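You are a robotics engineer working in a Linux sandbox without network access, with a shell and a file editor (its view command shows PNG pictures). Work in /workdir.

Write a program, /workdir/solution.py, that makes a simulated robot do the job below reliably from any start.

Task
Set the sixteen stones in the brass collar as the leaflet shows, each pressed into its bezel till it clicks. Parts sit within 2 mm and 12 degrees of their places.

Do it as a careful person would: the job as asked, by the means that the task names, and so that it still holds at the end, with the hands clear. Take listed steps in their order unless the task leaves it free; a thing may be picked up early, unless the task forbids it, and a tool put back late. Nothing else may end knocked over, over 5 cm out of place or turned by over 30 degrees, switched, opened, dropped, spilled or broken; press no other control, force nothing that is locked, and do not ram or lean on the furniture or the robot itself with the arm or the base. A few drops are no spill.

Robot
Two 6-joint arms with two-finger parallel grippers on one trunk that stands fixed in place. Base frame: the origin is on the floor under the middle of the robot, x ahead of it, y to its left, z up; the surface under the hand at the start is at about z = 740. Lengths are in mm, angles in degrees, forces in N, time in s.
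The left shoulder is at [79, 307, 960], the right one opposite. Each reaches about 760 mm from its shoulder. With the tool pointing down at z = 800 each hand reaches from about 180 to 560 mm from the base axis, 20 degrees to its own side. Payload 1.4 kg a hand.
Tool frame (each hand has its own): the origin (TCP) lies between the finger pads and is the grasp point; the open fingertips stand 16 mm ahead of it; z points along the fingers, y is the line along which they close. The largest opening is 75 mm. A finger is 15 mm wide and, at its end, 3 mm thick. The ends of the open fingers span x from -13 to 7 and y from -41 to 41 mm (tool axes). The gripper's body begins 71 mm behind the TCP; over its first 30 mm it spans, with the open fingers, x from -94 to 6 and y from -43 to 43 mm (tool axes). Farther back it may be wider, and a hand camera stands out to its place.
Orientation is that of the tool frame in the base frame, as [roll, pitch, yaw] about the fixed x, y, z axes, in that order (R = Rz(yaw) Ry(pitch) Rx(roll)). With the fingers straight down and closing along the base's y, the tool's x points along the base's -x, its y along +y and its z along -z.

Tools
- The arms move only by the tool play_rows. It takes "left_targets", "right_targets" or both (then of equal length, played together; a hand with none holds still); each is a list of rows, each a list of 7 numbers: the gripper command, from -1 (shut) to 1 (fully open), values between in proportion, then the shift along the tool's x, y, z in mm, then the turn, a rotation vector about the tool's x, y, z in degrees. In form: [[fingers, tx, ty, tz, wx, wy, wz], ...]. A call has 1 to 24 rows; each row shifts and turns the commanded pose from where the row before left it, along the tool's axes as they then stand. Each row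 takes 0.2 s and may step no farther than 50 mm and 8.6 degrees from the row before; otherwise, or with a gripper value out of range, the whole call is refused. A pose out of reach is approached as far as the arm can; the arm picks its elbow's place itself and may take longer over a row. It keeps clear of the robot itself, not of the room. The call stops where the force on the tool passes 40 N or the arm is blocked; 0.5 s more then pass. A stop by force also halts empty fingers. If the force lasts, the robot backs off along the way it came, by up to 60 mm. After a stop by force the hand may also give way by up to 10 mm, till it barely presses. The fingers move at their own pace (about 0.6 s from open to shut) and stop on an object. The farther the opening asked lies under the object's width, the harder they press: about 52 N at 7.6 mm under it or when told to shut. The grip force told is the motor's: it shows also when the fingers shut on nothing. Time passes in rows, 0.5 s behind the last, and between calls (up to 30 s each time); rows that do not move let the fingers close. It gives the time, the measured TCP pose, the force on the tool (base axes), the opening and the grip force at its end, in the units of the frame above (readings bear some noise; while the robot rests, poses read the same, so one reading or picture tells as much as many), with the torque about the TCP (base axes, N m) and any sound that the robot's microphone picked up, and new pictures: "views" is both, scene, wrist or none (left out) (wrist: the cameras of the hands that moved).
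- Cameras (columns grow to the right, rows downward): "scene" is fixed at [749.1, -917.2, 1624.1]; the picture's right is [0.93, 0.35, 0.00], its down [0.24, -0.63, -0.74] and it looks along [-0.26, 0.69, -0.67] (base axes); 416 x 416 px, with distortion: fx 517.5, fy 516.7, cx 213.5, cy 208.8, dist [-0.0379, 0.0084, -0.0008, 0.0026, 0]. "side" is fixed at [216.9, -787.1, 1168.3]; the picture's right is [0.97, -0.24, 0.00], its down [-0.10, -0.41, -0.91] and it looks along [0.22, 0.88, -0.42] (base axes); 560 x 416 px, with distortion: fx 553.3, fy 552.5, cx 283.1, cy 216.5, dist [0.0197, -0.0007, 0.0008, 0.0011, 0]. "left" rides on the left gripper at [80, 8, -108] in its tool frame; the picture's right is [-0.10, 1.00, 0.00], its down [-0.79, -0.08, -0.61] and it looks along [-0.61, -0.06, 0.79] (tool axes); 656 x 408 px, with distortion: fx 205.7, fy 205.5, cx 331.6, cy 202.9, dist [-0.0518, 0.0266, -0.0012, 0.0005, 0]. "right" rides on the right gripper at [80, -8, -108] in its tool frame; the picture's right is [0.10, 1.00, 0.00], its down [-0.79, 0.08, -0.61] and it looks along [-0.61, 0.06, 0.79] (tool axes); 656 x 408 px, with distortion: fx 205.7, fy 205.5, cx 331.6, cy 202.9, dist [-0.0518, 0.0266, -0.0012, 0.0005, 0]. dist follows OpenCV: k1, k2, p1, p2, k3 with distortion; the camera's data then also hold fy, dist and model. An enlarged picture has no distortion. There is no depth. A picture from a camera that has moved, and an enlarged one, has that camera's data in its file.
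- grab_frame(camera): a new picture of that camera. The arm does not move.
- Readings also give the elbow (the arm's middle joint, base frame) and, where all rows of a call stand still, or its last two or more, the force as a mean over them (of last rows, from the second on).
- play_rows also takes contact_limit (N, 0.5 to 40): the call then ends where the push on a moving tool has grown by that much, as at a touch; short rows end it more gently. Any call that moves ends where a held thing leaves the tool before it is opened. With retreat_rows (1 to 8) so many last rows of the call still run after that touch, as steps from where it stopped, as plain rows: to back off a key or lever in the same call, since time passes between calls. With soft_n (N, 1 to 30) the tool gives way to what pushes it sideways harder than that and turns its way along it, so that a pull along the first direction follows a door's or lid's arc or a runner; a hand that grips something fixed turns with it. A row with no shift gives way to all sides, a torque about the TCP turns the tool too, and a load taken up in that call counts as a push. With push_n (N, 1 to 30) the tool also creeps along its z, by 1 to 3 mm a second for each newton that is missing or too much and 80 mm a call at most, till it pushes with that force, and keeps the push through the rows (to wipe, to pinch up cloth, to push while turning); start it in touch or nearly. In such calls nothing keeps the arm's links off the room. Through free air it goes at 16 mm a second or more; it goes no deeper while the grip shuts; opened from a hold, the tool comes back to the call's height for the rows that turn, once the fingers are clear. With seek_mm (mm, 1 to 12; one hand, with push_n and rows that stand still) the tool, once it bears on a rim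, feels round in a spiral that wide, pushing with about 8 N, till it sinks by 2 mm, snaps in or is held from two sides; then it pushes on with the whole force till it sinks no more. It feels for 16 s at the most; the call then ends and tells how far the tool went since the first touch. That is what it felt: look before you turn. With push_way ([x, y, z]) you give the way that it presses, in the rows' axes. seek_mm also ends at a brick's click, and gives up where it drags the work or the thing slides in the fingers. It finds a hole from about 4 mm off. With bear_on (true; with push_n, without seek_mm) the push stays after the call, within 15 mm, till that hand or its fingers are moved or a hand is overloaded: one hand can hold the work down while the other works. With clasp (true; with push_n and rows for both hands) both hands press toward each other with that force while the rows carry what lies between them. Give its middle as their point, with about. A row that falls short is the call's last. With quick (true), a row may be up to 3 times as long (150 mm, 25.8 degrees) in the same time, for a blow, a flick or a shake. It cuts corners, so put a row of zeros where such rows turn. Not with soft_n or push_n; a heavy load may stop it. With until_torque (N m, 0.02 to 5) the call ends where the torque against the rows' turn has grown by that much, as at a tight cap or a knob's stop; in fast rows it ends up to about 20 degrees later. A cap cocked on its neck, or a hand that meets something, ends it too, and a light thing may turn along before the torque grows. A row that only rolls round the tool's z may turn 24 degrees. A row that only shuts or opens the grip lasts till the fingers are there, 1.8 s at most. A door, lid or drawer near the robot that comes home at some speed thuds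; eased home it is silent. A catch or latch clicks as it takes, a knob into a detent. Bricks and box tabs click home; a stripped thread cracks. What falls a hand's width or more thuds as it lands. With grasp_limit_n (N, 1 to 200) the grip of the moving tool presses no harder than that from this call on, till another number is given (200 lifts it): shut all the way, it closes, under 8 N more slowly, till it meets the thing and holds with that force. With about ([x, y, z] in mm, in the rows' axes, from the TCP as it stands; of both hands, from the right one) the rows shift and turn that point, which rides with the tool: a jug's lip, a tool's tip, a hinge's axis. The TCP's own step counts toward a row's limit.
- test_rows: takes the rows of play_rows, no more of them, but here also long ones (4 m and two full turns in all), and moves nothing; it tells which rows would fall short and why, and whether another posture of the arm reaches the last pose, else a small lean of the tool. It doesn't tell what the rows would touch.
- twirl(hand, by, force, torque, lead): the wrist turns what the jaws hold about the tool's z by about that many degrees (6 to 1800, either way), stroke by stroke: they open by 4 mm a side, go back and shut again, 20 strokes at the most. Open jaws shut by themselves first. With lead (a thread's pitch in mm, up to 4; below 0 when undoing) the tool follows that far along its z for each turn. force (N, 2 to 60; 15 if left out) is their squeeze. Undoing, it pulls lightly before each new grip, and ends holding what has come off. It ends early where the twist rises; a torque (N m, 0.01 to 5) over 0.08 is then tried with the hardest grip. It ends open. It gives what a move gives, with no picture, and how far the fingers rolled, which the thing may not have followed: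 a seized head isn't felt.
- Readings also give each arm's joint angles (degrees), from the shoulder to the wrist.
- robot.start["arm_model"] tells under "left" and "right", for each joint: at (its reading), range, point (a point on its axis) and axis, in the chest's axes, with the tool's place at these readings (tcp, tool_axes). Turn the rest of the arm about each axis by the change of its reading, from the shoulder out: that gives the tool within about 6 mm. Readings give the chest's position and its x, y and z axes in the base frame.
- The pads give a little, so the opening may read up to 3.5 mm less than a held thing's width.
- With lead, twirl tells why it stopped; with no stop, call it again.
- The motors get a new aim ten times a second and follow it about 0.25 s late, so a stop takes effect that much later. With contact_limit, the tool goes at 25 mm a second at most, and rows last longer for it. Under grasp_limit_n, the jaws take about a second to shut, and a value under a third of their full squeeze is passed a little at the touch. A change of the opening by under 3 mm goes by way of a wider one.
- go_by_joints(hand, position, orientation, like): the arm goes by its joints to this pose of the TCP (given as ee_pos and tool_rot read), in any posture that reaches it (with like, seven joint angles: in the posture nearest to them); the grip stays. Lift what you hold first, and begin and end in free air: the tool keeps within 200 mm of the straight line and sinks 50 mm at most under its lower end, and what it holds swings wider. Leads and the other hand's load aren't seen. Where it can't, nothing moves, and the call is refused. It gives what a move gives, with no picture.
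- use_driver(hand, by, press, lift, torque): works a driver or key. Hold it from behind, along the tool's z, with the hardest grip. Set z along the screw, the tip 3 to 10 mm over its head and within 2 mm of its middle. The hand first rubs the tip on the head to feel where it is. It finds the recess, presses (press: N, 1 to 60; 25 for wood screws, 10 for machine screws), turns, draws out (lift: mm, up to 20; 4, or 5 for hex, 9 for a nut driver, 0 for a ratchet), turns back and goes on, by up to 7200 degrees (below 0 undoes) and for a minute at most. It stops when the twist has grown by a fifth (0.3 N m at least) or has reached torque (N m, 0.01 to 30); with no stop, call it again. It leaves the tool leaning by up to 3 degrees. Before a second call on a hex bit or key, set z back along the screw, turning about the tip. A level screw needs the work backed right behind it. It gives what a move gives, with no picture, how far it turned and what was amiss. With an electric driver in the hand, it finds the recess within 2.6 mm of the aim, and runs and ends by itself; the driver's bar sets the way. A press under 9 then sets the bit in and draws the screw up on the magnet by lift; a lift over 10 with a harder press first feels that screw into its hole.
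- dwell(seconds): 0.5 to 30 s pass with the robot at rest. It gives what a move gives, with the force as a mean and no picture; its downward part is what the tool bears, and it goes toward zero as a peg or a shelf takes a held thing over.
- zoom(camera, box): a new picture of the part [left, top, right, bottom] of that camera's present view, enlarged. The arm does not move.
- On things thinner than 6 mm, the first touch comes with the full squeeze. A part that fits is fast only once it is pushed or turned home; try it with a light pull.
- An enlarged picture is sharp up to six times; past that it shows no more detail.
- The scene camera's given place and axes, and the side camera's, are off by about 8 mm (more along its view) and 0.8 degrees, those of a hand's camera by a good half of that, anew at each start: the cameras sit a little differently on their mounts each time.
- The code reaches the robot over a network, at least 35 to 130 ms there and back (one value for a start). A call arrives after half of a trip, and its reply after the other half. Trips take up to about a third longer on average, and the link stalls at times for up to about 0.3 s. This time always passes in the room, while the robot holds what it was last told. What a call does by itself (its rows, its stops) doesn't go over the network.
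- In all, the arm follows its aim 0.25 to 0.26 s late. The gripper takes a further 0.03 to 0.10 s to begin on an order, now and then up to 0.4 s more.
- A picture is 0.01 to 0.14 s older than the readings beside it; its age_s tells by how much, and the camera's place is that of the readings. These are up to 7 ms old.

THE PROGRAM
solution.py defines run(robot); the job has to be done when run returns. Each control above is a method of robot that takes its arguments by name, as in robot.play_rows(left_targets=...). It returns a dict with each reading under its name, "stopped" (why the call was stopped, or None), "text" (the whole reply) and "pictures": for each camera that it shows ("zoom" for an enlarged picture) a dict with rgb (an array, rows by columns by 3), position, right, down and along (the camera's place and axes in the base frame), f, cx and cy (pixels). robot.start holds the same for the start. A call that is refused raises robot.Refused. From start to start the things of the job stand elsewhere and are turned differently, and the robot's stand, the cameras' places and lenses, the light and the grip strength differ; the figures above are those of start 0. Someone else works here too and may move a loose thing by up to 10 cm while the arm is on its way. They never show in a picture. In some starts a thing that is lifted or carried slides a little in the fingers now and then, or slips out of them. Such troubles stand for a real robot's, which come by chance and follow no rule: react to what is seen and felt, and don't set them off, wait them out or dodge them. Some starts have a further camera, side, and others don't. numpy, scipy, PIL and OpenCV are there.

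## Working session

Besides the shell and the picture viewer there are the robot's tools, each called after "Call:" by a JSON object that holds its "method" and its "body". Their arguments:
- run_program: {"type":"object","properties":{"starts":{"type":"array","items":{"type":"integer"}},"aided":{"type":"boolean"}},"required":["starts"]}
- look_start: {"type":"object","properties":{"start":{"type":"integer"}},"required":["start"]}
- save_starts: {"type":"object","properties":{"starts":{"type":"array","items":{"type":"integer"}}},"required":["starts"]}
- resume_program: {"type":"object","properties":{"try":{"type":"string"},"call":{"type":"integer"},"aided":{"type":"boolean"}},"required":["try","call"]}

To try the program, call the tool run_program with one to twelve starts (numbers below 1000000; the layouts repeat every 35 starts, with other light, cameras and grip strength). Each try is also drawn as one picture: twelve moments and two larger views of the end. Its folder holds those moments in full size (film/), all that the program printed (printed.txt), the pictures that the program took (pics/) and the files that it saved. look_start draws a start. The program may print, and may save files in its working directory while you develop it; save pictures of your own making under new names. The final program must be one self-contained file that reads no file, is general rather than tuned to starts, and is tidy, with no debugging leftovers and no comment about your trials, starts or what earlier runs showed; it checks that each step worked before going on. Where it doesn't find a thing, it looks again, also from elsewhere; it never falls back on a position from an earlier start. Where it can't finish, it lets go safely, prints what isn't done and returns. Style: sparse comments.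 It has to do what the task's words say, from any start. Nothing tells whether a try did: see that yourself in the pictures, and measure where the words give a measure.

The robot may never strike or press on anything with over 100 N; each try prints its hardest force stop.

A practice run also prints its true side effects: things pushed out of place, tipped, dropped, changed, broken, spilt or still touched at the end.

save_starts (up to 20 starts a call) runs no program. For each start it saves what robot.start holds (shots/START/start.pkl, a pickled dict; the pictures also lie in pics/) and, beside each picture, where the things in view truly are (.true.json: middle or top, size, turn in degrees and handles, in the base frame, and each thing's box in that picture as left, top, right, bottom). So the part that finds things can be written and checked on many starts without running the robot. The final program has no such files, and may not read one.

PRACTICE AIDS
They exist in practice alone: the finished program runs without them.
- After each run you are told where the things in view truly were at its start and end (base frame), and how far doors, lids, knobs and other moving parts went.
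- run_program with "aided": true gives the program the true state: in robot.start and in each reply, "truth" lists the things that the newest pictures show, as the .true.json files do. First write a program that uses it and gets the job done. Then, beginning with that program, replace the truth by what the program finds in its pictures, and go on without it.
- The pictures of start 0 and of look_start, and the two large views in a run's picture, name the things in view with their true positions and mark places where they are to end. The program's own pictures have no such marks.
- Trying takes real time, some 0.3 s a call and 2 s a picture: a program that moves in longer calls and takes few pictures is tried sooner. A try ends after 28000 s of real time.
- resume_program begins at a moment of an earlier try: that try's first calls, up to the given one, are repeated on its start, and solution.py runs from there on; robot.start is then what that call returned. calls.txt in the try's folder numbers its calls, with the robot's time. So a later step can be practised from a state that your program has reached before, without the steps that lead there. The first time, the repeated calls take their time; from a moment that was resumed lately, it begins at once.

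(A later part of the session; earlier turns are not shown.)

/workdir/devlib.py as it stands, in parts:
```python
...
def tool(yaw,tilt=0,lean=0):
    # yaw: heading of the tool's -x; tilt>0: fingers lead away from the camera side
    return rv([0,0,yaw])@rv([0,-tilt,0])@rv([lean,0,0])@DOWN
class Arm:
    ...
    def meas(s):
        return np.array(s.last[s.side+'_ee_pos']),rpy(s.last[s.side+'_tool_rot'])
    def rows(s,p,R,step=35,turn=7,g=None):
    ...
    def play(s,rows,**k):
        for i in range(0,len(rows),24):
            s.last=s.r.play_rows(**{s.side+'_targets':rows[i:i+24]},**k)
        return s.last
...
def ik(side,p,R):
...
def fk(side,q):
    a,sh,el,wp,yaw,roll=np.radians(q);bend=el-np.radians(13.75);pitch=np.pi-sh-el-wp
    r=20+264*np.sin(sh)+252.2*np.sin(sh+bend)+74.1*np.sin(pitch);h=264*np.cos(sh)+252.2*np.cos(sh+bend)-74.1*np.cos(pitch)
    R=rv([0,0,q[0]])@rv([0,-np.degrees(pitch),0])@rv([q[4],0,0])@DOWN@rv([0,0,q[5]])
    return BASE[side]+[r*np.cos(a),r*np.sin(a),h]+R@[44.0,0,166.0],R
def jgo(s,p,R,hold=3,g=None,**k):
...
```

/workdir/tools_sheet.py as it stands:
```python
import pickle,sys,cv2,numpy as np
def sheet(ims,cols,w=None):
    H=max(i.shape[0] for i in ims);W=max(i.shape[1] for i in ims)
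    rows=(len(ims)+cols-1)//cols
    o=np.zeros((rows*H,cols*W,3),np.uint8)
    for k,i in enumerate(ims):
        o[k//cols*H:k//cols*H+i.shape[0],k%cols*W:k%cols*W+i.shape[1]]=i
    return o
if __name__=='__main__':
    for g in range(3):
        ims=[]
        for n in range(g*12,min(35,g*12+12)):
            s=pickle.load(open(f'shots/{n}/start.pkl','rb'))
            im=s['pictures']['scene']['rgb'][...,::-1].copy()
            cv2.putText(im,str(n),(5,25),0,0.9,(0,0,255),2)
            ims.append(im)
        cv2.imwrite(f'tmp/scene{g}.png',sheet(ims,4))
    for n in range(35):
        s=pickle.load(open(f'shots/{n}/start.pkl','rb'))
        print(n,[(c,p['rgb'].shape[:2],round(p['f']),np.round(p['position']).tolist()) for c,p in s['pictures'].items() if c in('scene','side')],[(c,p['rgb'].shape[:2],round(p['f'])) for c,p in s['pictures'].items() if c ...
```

```bash
cd /workdir; ls runs/009_start4; f=$(find runs/009_start5 -name log.txt); cat $f | cut -c1-170 | awk 'NR<=22 || (NR>26 && NR%2==0) || NR>44'; grep -E '^d|rms' $(find runs/009_start4 -name log.txt); python3 -c "
import cv2,glob
from tools_sheet import sheet
fs=sorted(glob.glob('runs/009_start4/pics/*zoom.png'))
cv2.imwrite('tmp/a.png',cv2.resize(sheet([cv2.imread(f) for f in fs],2),None,fx=1.6,fy=1.6))
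"
```

```text
calls.txt
film
film.png
log.txt
pics
printed.txt
solution.py
d [0.08 0.54 0.19 0.32 0.47 0.25] mid [ 0.    0.16 -0.13  0.13 -0.01 -0.  ]
d [ 0.09  0.17 -0.26 -0.01  0.38  0.26] mid [-0.04 -0.09  0.21 -0.22  0.02 -0.04]
   dq [ 0.05  0.72 -0.28  0.08  0.39  0.22] got [ 0.15  0.56 -0.06  0.02  0.25  0.32]
   dq [-0.1   0.17 -0.22  0.06  0.13 -0.09] got [-0.14  0.29  0.23  0.3   0.4  -0.15]
   dq [ 0.04 -0.12 -0.45 -0.24 -0.27  0.05] got [ 0.06  0.06 -0.03  0.05 -0.39  0.24]
   dq [ 0.09 -1.53  1.06 -0.42  0.08 -0.08] got [ 0.07 -0.91  0.95 -0.71  0.51 -0.21]
   dq [ 0.02 -0.63  0.11  0.29 -0.43  0.12] got [ 0.01 -0.61  0.01  0.18 -0.38  0.3 ]
   dq [ 0.02 -0.02  0.1   0.11 -0.05 -0.17] got [-0.   -0.13  0.12  0.1  -0.1  -0.28]
1 3 rms [[1.98, 1.99, 2.97], [2.29, 1.44, 2.77], [2.1, 1.29, 2.62]]
0.85 3 rms [[2.47, 1.26, 2.55], [2.22, 1.6, 2.31], [2.29, 1.34, 2.71]]
0.85 1 rms [[2.6, 1.61, 2.9], [1.84, 0.93, 2.17], [1.82, 1.09, 1.77]]
d [0.2  0.26 0.15 0.12 0.27 0.25] mid [ 0.18  0.04  0.05 -0.22 -0.16  0.13]
d [0.18 0.38 0.33 0.39 0.19 0.23] mid [ 0.16 -0.04  0.18 -0.3   0.04  0.11]
   dq [ 0.39  0.4  -0.48  0.68  0.15  0.49] got [ 0.49  0.53 -0.77  1.04 -0.03  0.49]
   dq [-0.1  -0.14  0.29 -0.37  0.18 -0.  ] got [-0.07 -0.1   0.4  -0.64  0.37  0.13]
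   dq [-0.03 -0.04 -0.11  0.27 -0.19 -0.13] got [-0.19 -0.11 -0.14  0.56 -0.07 -0.09]
   dq [-0.11 -0.26 -0.11  0.18 -0.12 -0.31] got [-0.19 -0.1  -0.35  0.46 -0.   -0.19]
   dq [ 0.08 -0.16  0.25 -0.28 -0.12 -0.12] got [ 0.21 -0.34  0.25 -0.41 -0.04 -0.39]
   dq [-0.13  0.19 -0.01  0.13 -0.08  0.27] got [-0.18  0.18  0.32  0.42 -0.22  0.22]
1 3 rms [[1.45, 0.71, 0.55], [1.19, 0.65, 0.87], [1.89, 0.63, 0.75]]
0.85 3 rms [[1.32, 0.64, 0.8], [0.97, 0.58, 0.63], [1.36, 0.35, 0.45]]
0.85 1 rms [[0.82, 0.42, 0.85], [1.07, 0.55, 0.68], [1.03, 0.67, 0.79]]
[300. 420. 775.] [302.1 421.1 776.2] [0.4, 0.8, 0.7]
[300. 420. 770.] [302.2 420.2 771.1] [-0.9, 0.1, 2.2]
[300. 420. 765.] [301.8 421.1 766.7] [-0.4, -0.7, 0.8]
[300. 420. 760.] [301.4 420.7 761.9] [0.3, 0.0, 1.4]
[300. 420. 755.] [301.7 421.2 757.6] [2.2, -0.3, 0.3]
[300. 420. 750.] [301.4 420.8 756. ] [-1.0, -0.3, 4.9]
[300. 420. 745.] [301.4 420.9 755.6] [-1.5, -1.5, 9.3]
[300. 420. 740.] [301.6 421.2 754.8] [-2.8, -3.8, 14.7]
[300. 420. 735.] [301.5 421.3 754.6] [-1.6, -3.0, 17.9]
time: 216.5
left_ee_pos: [301.0, 421.8, 756.2]
left_tool_rot: [179.5, -0.1, 179.8]
left_contact_force: [-0.3, -0.1, -0.1]
left_moment: [0.03, 0.01, 0.0]
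left_finger_gap: 75.0
left_gripper_force: 0.0
left_joint angles: [-22.9, 29.1, 0.0, 125.0, 25.8, 90.5, -23.
[301.1, 421.7, 756.2] [1.41, 0.67, 0.4]
time: 219.7
left_ee_pos: [301.1, 421.8, 755.4]
left_tool_rot: [179.3, -0.1, 179.8]
left_contact_force: [-1.0, -1.7, 9.2]
left_mean force: [-0.82, -0.78, 6.9]
left_moment: [0.24, -0.03, -0.05]
left_finger_gap: 75.0
left_gripper_force: 0.0
left_joint angles: [-2 [114.2, -331.8, 1220.0]
left joints allow a turn about the tool's z of: [100.0, -150.0]
chest position: [-0.1, 0.0, 960.0]
chest axes: [[1.0, 0.0, 0.0001], [0.0, 1.0, 0.0002], [-0.0001, -0.0002, 1.0]]
[301.1, 421.8, 755.4] [-0.94, -1.01, 8.44]
[298.6, 420.1, 763.8]
d [0.08 0.51 0.26 0.33 0.48 0.11] mid [ 0.    0.06 -0.05  0.04 -0.    0.14]
d [ 0.14  0.33 -0.06 -0.02  0.28  0.27] mid [ 0.1   0.    0.15 -0.31 -0.07 -0.04]
1 3 rms [[1.29, 0.72, 1.09], [0.95, 0.55, 1.26], [0.68, 0.82, 0.58]]
0.85 3 rms [[0.67, 0.7, 1.53], [0.81, 0.77, 1.51], [1.13, 1.16, 1.8]]
0.85 1 rms [[0.94, 1.38, 2.2], [1.16, 0.99, 1.9], [1.3, 0.61, 1.91]]
d [0.12 0.3  0.14 0.07 0.27 0.07] mid [ 0.1  -0.15 -0.26  0.19 -0.37  0.25]
d [0.12 0.46 0.37 0.18 0.32 0.12] mid [ 0.08 -0.2  -0.03 -0.15 -0.33 -0.02]
1 3 rms [[0.89, 0.4, 0.43], [1.72, 0.87, 1.32], [1.36, 0.71, 0.79]]
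0.85 3 rms [[1.12, 0.67, 0.74], [1.6, 0.52, 0.88], [0.94, 0.39, 0.67]]
0.85 1 rms [[0.83, 0.53, 0.54], [0.91, 0.5, 0.92], [0.62, 0.41, 0.44]]
```

View /workdir/tmp/a.png

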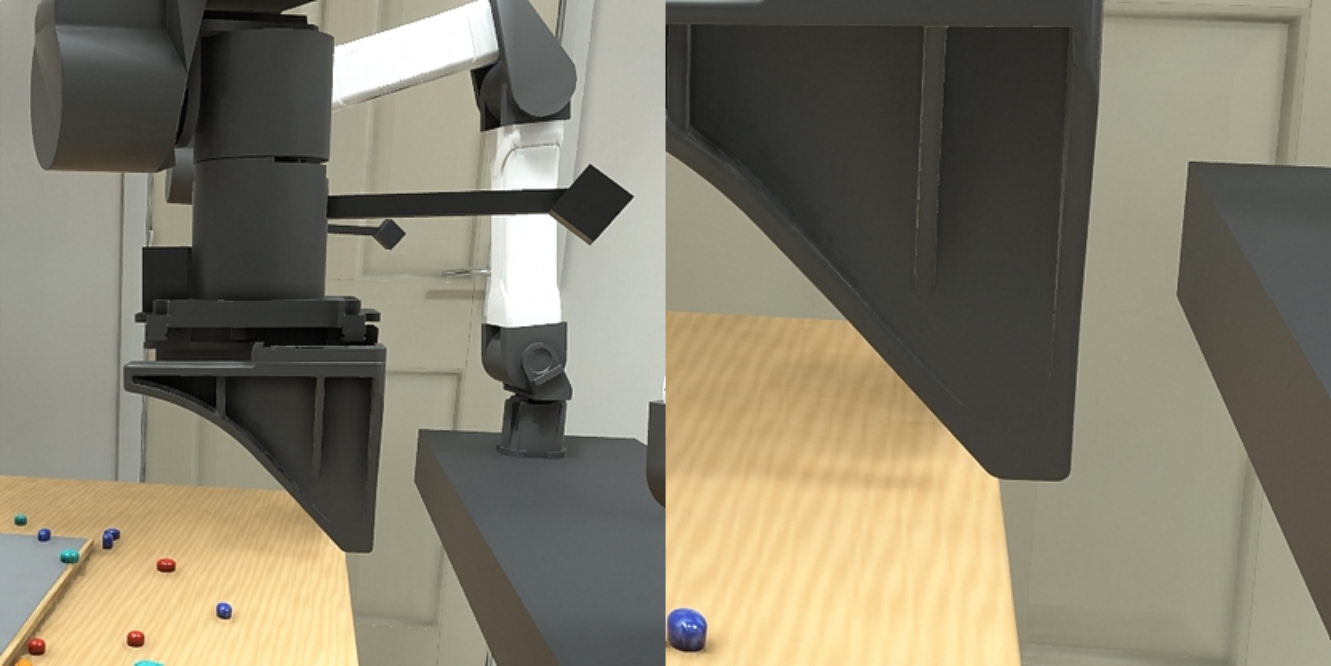

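```bash
cd /workdir; cat > solution.py <<'E'
import sys; sys.path.insert(0,'/workdir')
from devlib import *
np.set_printoptions(suppress=True,linewidth=200)
def run(robot):
    log=open('log.txt','w')
    def P(*a): print(*a,file=log,flush=True)
    a=Arm(robot,'left');b=Arm(robot,'right');b.jgo([270,-450,880],tool(0))
    Q=lambda:ik('left',*a.meas())[1]
    def watch(tag,n=3):
        o=[Q()-qb]
        for i in range(n): a.last=robot.dwell(seconds=.5 if i<n-1 else 2);o.append(Q()-qb)
        P(tag,*[np.round(x[:4],2) for x in o])
    a.jgo([510,60,810],tool(-25,20));q0=ik('left',a.p,a.R)[1];qb=q0;watch('start',5)
    def ramp(q1,n):
        q=ik('left',a.p,a.R)[1];rows=[]
        for s in np.linspace(0,1,n+1)[1:]: rows+=a.rows(*fk('left',q+(q1-q)*s))
        a.play(rows)
    for j in (1,2):
        e=np.eye(6)[j]
        for k in (.3,.6,.9,1.2,.9,.6,.3,0,-.3,-.6,0):
            ramp(q0+e*k,3);watch(f'j{j} {k}',2)
    for k in (1,0,-1,0):
        ramp(q0+np.array([1,1,-1,1,1,1])*k,16);watch(f'all {k}',2)
    rng=np.random.default_rng(0);p0,R0=fk('left',q0)
    for name,amp,per in(('none',0,1),('d1',1.5,1),('d2',1.0,2),('d3',.8,1),('d4',2.5,1)):
        E=[]
        for t in range(8):
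            pt=p0+rng.uniform(-4,4,3);q=ik('left',pt,R0)[1];rows=a.rows(pt,R0);n=16
            for i in range(n):
                rows+=a.rows(*fk('left',q+np.array([.35,1,-1,1,1,1])*amp*(1-i/n)*(-1)**(i//per)))
            rows+=a.rows(pt,R0);a.play(rows);E.append(np.r_[a.meas()[0]-pt,Q()-q])
        P(name,'mean',np.round(np.mean(E,0),2),'sd',np.round(np.std(E,0),2))
E
```

```text
(no output)
```

Call:
{"method": "run_program", "body": {"starts": [5]}}

```text
start 5: the program ran to its end; ended at 327 s after 125 calls; force stops 0; side effects: none; picture: runs/010_start5/film.png
truly, at the start (base frame, mm): small round red stone middle [628.0, 156.0, 758.0], turned 94.0 degrees; square blue stone middle [595.0, -388.0, 746.0], turned 120.0 degrees; small round white stone middle [512.0, 261.0, 746.0], turned -99.0 degrees; large round red stone middle [489.0, -391.0, 746.0], turned -57.0 degrees; small round white stone middle [309.0, 156.0, 746.0], turned -141.0 degrees; square blue stone middle [616.0, -311.0, 758.0], turned 120.0 degrees; small round red stone middle [487.0, 204.0, 758.0], turned 63.0 degrees; small round teal stone middle [405.0, 153.0, 746.0], turned 124.0 degrees; oval orange stone middle [591.0, 120.0, 758.0], turned 28.0 degrees; large round teal stone middle [354.0, -208.0, 746.0], turned -141.0 degrees; oval blue stone middle [648.0, -283.0, 758.0], turned 11.0 degrees; teardrop teal stone middle [607.0, 231.0, 758.0], turned -81.0 degrees; oval blue stone middle [333.0, -361.0, 746.0], turned 154.0 degrees; large round teal stone middle [440.0, 242.0, 758.0], turned -64.0 degrees; oval orange stone middle [471.0, -330.0, 758.0], turned 152.0 degrees; small round teal stone middle [563.0, -322.0, 758.0], turned -100.0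 degrees
truly, at the end (base frame, mm): small round red stone middle [628.0, 156.0, 758.0], turned 94.0 degrees; square blue stone middle [595.0, -388.0, 746.0], turned 120.0 degrees; small round white stone middle [512.0, 261.0, 746.0], turned -99.0 degrees; large round red stone middle [489.0, -391.0, 746.0], turned -57.0 degrees; small round white stone middle [309.0, 156.0, 746.0], turned -141.0 degrees; square blue stone middle [616.0, -311.0, 758.0], turned 120.0 degrees; small round red stone middle [487.0, 204.0, 758.0], turned 63.0 degrees; small round teal stone middle [405.0, 153.0, 746.0], turned 124.0 degrees; oval orange stone middle [591.0, 120.0, 758.0], turned 28.0 degrees; large round teal stone middle [354.0, -208.0, 746.0], turned -141.0 degrees; oval blue stone middle [648.0, -283.0, 758.0], turned 11.0 degrees; teardrop teal stone middle [607.0, 231.0, 758.0], turned -81.0 degrees; oval blue stone middle [333.0, -361.0, 746.0], turned 154.0 degrees; large round teal stone middle [440.0, 242.0, 758.0], turned -64.0 degrees; oval orange stone middle [471.0, -330.0, 758.0], turned 152.0 degrees; small round teal stone middle [563.0, -322.0, 758.0], turned -100.0 degrees
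```

```bash
cd /workdir; cat runs/010_start5/log.txt
```

```text
start [ 0.06 -0.09 -0.29  0.58] [ 0.05 -0.08 -0.31  0.59] [ 0.06 -0.06 -0.35  0.61] [ 0.06 -0.06 -0.35  0.61] [ 0.05 -0.05 -0.38  0.64] [ 0.04 -0.12 -0.24  0.47]
j1 0.3 [ 0.09 -0.13  0.05 -0.02] [ 0.09 -0.12  0.05 -0.03] [ 0.09 -0.03 -0.09  0.11]
j1 0.6 [ 0.11 -0.02  0.38 -0.36] [ 0.1  -0.03  0.34 -0.31] [ 0.1  -0.02  0.35 -0.33]
j1 0.9 [ 0.01  0.84 -0.37  0.53] [ 0.    0.73 -0.17  0.35] [-0.    0.76 -0.23  0.38]
j1 1.2 [-0.04  0.94 -0.37  0.23] [ 0.    0.93 -0.4   0.27] [-0.    0.92 -0.35  0.23]
j1 0.9 [ 0.02  0.89 -0.31  0.23] [ 0.01  0.9  -0.33  0.24] [ 0.01  0.91 -0.33  0.22]
j1 0.6 [-0.    0.96 -0.26  0.31] [-0.    0.96 -0.26  0.31] [-0.    0.87 -0.11  0.14]
j1 0.3 [ 0.12  0.92 -0.22  0.3 ] [ 0.    0.81 -0.17  0.25] [-0.01  0.82 -0.2   0.28]
j1 0 [ 0.    0.47 -0.17 -0.01] [ 0.01  0.47 -0.13 -0.05] [ 0.01  0.45 -0.08 -0.07]
j1 -0.3 [ 0.08  0.4  -0.22  0.21] [ 0.08  0.39 -0.23  0.23] [ 0.07  0.32 -0.09  0.08]
j1 -0.6 [ 0.08  0.08 -0.38  0.09] [ 0.08  0.06 -0.33  0.07] [ 0.08  0.06 -0.33  0.07]
j1 0 [-0.07 -0.1   0.37 -0.37] [-0.01 -0.1   0.35 -0.35] [-0.02 -0.12  0.39 -0.37]
j2 0.3 [ 0.07 -0.09  0.82 -0.24] [ 0.02 -0.14  0.76 -0.22] [ 0.01 -0.13  0.73 -0.2 ]
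j2 0.6 [ 0.04 -0.06  0.85 -0.4 ] [ 0.04 -0.07  0.84 -0.38] [ 0.04 -0.08  0.9  -0.42]
j2 0.9 [ 0.04 -0.14  1.25 -0.31] [ 0.04 -0.12  1.21 -0.29] [ 0.04 -0.12  1.2  -0.28]
j2 1.2 [-0.06 -0.07  1.34 -0.06] [-0.07 -0.06  1.3  -0.04] [-0.07 -0.04  1.26 -0.02]
j2 0.9 [-0.02 -0.11  1.07  0.05] [-0.   -0.12  1.09  0.03] [-0.01 -0.11  1.07  0.04]
j2 0.6 [-0.1   0.03  0.64  0.04] [-0.09  0.05  0.58  0.08] [-0.09  0.04  0.58  0.09]
j2 0.3 [-0.07  0.03  0.15  0.33] [-0.02 -0.04  0.23  0.22] [-0.02 -0.04  0.23  0.22]
j2 0 [-0.1  -0.05  0.13  0.03] [-0.09 -0.07  0.15  0.02] [-0.09 -0.07  0.15  0.02]
j2 -0.3 [ 0.05 -0.   -0.24  0.04] [ 0.06 -0.02 -0.22  0.03] [ 0.06 -0.02 -0.22  0.03]
j2 -0.6 [-0.04 -0.06 -0.37  0.12] [-0.   -0.01 -0.36  0.07] [ 0.    0.01 -0.41  0.1 ]
j2 0 [-0.08  0.01  0.34 -0.25] [ 0.03  0.11  0.09 -0.1 ] [ 0.03  0.13  0.02 -0.06]
all 1 [ 1.07  0.46 -0.88  1.03] [ 1.04  0.64 -1.23  1.4 ] [ 1.05  0.64 -1.19  1.37]
all 0 [ 0.2   0.36  0.   -0.05] [ 0.19  0.33  0.11 -0.14] [ 0.19  0.33  0.11 -0.14]
all -1 [-0.91 -0.58  1.17 -1.22] [-0.91 -0.57  1.18 -1.24] [-0.93 -0.59  1.19 -1.23]
all 0 [-0.06 -0.36  0.36 -0.22] [-0.06 -0.45  0.51 -0.39] [-0.05 -0.43  0.46 -0.35]
none mean [-1.01 -0.03 -1.18  0.04 -0.03  0.33 -0.2  -0.35  0.16] sd [1.27 1.   3.13 0.11 0.48 0.28 0.2  0.14 0.11]
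d1 mean [-1.02  0.3  -0.56 -0.01 -0.15  0.41 -0.18 -0.07  0.04] sd [0.7  0.58 1.18 0.06 0.1  0.35 0.29 0.11 0.09]
d2 mean [-1.2  -0.52 -0.32 -0.12 -0.05  0.15  0.02 -0.01  0.05] sd [0.47 0.44 0.57 0.04 0.17 0.27 0.21 0.1  0.06]
d3 mean [-0.27 -0.2   0.69 -0.    0.1  -0.38  0.46 -0.12  0.05] sd [0.44 0.43 0.65 0.04 0.12 0.24 0.24 0.08 0.12]
d4 mean [ 0.5   0.14  1.59  0.05  0.15 -0.69  0.71 -0.05  0.07] sd [0.55 0.47 1.48 0.05 0.17 0.19 0.21 0.07 0.09]
```

```bash
cd /workdir && ls -la . tmp data runs | head -100 && cat devlib.py
```

```text
.:
total 52
drwxr-xr-x  9 agent agent 4096 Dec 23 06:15 .
drwxr-xr-x 22 root  root  4096 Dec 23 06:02 ..
drwxr-xr-x  2 agent agent 4096 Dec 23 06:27 __pycache__
drwxr-xr-x  2 agent agent 4096 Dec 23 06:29 data
-rw-r--r--  1 agent agent 4868 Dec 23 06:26 devlib.py
drwxr-xr-x  2 agent agent 4096 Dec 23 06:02 pics
drwxr-xr-x 13 agent agent 4096 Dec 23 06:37 runs
drwxr-xr-x 37 agent agent 4096 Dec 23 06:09 shots
-rw-r--r--  1 agent agent 1533 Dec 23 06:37 solution.py
drwxr-xr-x  3 agent agent 4096 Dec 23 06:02 start0
drwxr-xr-x  2 agent agent 4096 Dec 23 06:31 tmp
-rw-r--r--  1 agent agent 1017 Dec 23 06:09 tools_sheet.py

data:
total 204324
drwxr-xr-x 2 agent agent     4096 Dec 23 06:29 .
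drwxr-xr-x 9 agent agent     4096 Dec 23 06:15 ..
-rw-r--r-- 1 agent agent      664 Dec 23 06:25 collars.pkl
-rw-r--r-- 1 agent agent 13682193 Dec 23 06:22 colviews.pkl
-rw-r--r-- 1 agent agent 48806063 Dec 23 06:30 kin0.pkl
-rw-r--r-- 1 agent agent 48806197 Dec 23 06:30 kin24.pkl
-rw-r--r-- 1 agent agent 48806192 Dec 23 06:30 kin5.pkl
-rw-r--r-- 1 agent agent 40754265 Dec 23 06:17 look24.pkl
-rw-r--r-- 1 agent agent  8350724 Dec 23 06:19 top8.pkl

runs:
total 52
drwxr-xr-x 13 agent agent 4096 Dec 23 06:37 .
drwxr-xr-x  9 agent agent 4096 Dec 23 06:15 ..
drwxr-xr-x  3 agent agent 4096 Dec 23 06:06 002_start1
drwxr-xr-x  4 agent agent 4096 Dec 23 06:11 004_start17
drwxr-xr-x  4 agent agent 4096 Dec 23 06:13 005_start0
drwxr-xr-x  4 agent agent 4096 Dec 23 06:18 006_start24
drwxr-xr-x  4 agent agent 4096 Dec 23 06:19 007_start8
drwxr-xr-x  4 agent agent 4096 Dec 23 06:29 008_start0
drwxr-xr-x  4 agent agent 4096 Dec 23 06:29 008_start24
drwxr-xr-x  4 agent agent 4096 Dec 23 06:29 008_start5
drwxr-xr-x  4 agent agent 4096 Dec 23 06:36 009_start4
drwxr-xr-x  4 agent agent 4096 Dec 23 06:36 009_start5
drwxr-xr-x  4 agent agent 4096 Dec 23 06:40 010_start5

tmp:
total 14412
drwxr-xr-x 2 agent agent    4096 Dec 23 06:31 .
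drwxr-xr-x 9 agent agent    4096 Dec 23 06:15 ..
-rw-r--r-- 1 agent agent  914811 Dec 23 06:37 a.png
-rw-r--r-- 1 agent agent 1494063 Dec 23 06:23 b.png
-rw-r--r-- 1 agent agent    5855 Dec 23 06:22 colfit.py
-rw-r--r-- 1 agent agent    1231 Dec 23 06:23 colfit2.py
-rw-r--r-- 1 agent agent     703 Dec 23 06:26 far.py
-rw-r--r-- 1 agent agent    1236 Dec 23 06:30 kin.py
-rw-r--r-- 1 agent agent    2001 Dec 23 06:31 kin2.py
-rw-r--r-- 1 agent agent    2127 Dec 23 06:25 matfit.py
-rw-r--r-- 1 agent agent 2097823 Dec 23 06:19 ortho.png
-rw-r--r-- 1 agent agent     525 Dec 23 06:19 ortho.py
-rw-r--r-- 1 agent agent 3476689 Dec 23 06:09 scene0.png
-rw-r--r-- 1 agent agent 3448540 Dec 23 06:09 scene1.png
-rw-r--r-- 1 agent agent 3261579 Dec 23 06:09 scene2.png
-rw-r--r-- 1 agent agent     886 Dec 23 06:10 stat.py
-rw-r--r-- 1 agent agent     325 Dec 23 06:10 stat2.py
-rw-r--r-- 1 agent agent    3728 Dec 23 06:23 stfit.py
import numpy as np, pickle, cv2
from scipy.spatial.transform import Rotation as Rot
def rv(v): return Rot.from_rotvec(np.radians(v)).as_matrix()
def rpy(a): return Rot.from_euler('xyz',a,degrees=True).as_matrix()
def torv(R): return np.degrees(Rot.from_matrix(R).as_rotvec())
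DOWN=np.diag([-1.,1,-1])
def tool(yaw,tilt=0,lean=0):
    # yaw: heading of the tool's -x; tilt>0: fingers lead away from the camera side
    return rv([0,0,yaw])@rv([0,-tilt,0])@rv([lean,0,0])@DOWN
class Arm:
    def __init__(s,robot,side):
        s.r=robot;s.side=side;s.last=robot.start;s.g=1.0
        s.p,s.R=s.meas()
    def meas(s):
        return np.array(s.last[s.side+'_ee_pos']),rpy(s.last[s.side+'_tool_rot'])
    def rows(s,p,R,step=35,turn=7,g=None):
        if g is not None: s.g=g
        w=torv(s.R.T@R);d=np.array(p)-s.p
        n=int(max(1,np.ceil(np.linalg.norm(d)/step),np.ceil(np.linalg.norm(w)/turn)))
        out=[]
        for i in range(n):
            out.append([s.g,*(s.R.T@d/n),*(w/n)]);s.R=s.R@rv(w/n)
        s.p=np.array(p,float)
        return [[float(x) for x in r] for r in out]
    def play(s,rows,**k):
        for i in range(0,len(rows),24):
            s.last=s.r.play_rows(**{s.side+'_targets':rows[i:i+24]},**k)
        return s.last
    def go(s,p,R=None,step=35,turn=7,g=None,hold=0,**k):
        rows=s.rows(p,s.R if R is None else R,step,turn,g)
        return s.play(rows+[[s.g,0,0,0,0,0,0]]*hold,**k)
    def show(s,tag=''):
        p,R=s.meas();l=s.last;n=s.side
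        print(tag,'t',l['time'],'p',p,'err',np.round(p-s.p,1),'rerr',np.round(torv(R@s.R.T),1),'F',l[n+'_contact_force'],'gap',l[n+'_finger_gap'],'q',l[n+'_joint angles'],l['stopped'])
def project(c,P):
    d=np.atleast_2d(P)-c['position']
    x=d@c['right']/(d@c['along']);y=d@c['down']/(d@c['along'])
    if 'dist' in c and c['dist'] is not None:
        k1,k2,p1,p2,k3=c['dist'];r=x*x+y*y;a=1+k1*r+k2*r*r+k3*r**3
        x,y=x*a+2*p1*x*y+p2*(r+2*x*x),y*a+p1*(r+2*y*y)+2*p2*x*y
    return np.c_[c['f']*x+c['cx'],c.get('fy',c['f'])*y+c['cy']]

BASE={'left':np.array([60.,300,960]),'right':np.array([60.,-300,960])}
def ik(side,p,R):
    # returns (margin, angles): spare reach in mm, [base, shoulder, elbow, pitch, yaw, roll]
    W=np.array(p)-R@[44.0,0,166.0]-BASE[side]
    a=np.arctan2(W[1],W[0]);Q=rv([0,0,-np.degrees(a)])@R
    z=Q[:,2];pitch=np.arctan2(z[0],-z[2]);yaw=np.arcsin(z[1])
    Q0=rv([0,-np.degrees(pitch),0])@rv([np.degrees(yaw),0,0])@DOWN
    M=Q0.T@Q;roll=np.arctan2(M[1,0],M[0,0])
    r=np.hypot(W[0],W[1])-20-74.1*np.sin(pitch);h=W[2]+74.1*np.cos(pitch)
    d=np.hypot(r,h);L1,L2=264.0,252.2
    bend=np.arccos(np.clip((d*d-L1*L1-L2*L2)/(2*L1*L2),-1,1))
    sh=np.arctan2(r,h)-np.arctan2(L2*np.sin(bend),L1+L2*np.cos(bend))
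    q=np.degrees([a,sh,bend,np.pi-pitch-sh-bend,yaw,roll])+[0,0,13.75,-13.75,0,0]
    return L1+L2-d,q
def ok(side,p,R,spare=12):
    m,q=ik(side,p,R)
    return m>spare and abs(q[3])<85 and abs(q[5])<114 and q[2]<165
def smooth(s,p,R=None,speed=30,turn=7,g=None,hold=2,**k):
    R=s.R if R is None else R
    p0,R0=s.p.copy(),s.R.copy();w=torv(R0.T@R);d=np.array(p)-p0
    n=int(np.ceil(1.57*max(np.linalg.norm(d)/speed,np.linalg.norm(w)/turn)))+2
    rows=[]
    for t in (1-np.cos(np.pi*np.arange(1,n+1)/n))/2:
        rows+=s.rows(p0+t*d,R0@rv(t*w),50,8.5,g)
    return s.play(rows+[[s.g,0,0,0,0,0,0]]*hold,**k)
Arm.smooth=smooth
def zoom_at(robot,side,u,v,z):
    w,h=656/z,408/z
    l=int(np.clip(u-w/2,0,656-w));t=int(np.clip(v-h/2,0,408-h))
    return robot.zoom(camera=side,box=[l,t,int(l+w),int(t+h)])

def fk(side,q):
    a,sh,el,wp,yaw,roll=np.radians(q);bend=el-np.radians(13.75);pitch=np.pi-sh-el-wp
    r=20+264*np.sin(sh)+252.2*np.sin(sh+bend)+74.1*np.sin(pitch);h=264*np.cos(sh)+252.2*np.cos(sh+bend)-74.1*np.cos(pitch)
    R=rv([0,0,q[0]])@rv([0,-np.degrees(pitch),0])@rv([q[4],0,0])@DOWN@rv([0,0,q[5]])
    return BASE[side]+[r*np.cos(a),r*np.sin(a),h]+R@[44.0,0,166.0],R
def jgo(s,p,R,hold=3,g=None,**k):
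    q0=ik(s.side,s.p,s.R)[1];q1=ik(s.side,p,R)[1];p0=s.p.copy()
    P=[fk(s.side,q0+(q1-q0)*t) for t in np.linspace(0,1,21)]
    L=sum(max(np.linalg.norm(a[0]-b[0])/40,np.linalg.norm(torv(a[1].T@b[1]))/8) for a,b in zip(P,P[1:]));n=int(L*1.6)+3;rows=[]
    for t in (1-np.cos(np.pi*np.arange(1,n+1)/n))/2:
        a,b=fk(s.side,q0+(q1-q0)*t);a[2]=max(a[2],p0[2]+(p[2]-p0[2])*t);rows+=s.rows(a,b,50,8.5,g)
    r=s.play(rows+[[s.g,0,0,0,0,0,0]]*hold,**k)
    if 'out of reach' in r['text'] or r['stopped']:
        print([x for x in r['text'].split('\n') if 'reach' in x],r['stopped']);s.p,s.R=s.meas()
    return r
Arm.jgo=jgo
def camera_now(robot,a):
    p,R=a.meas()
    c=dict(robot.start['pictures'][a.side]);p0=np.array(robot.start[a.side+'_ee_pos']);R0=rpy(robot.start[a.side+'_tool_rot'])
    T=R@R0.T;c['position']=p+T@(c['position']-p0)
    for k in('right','down','along'):c[k]=T@c[k]
    return c
```

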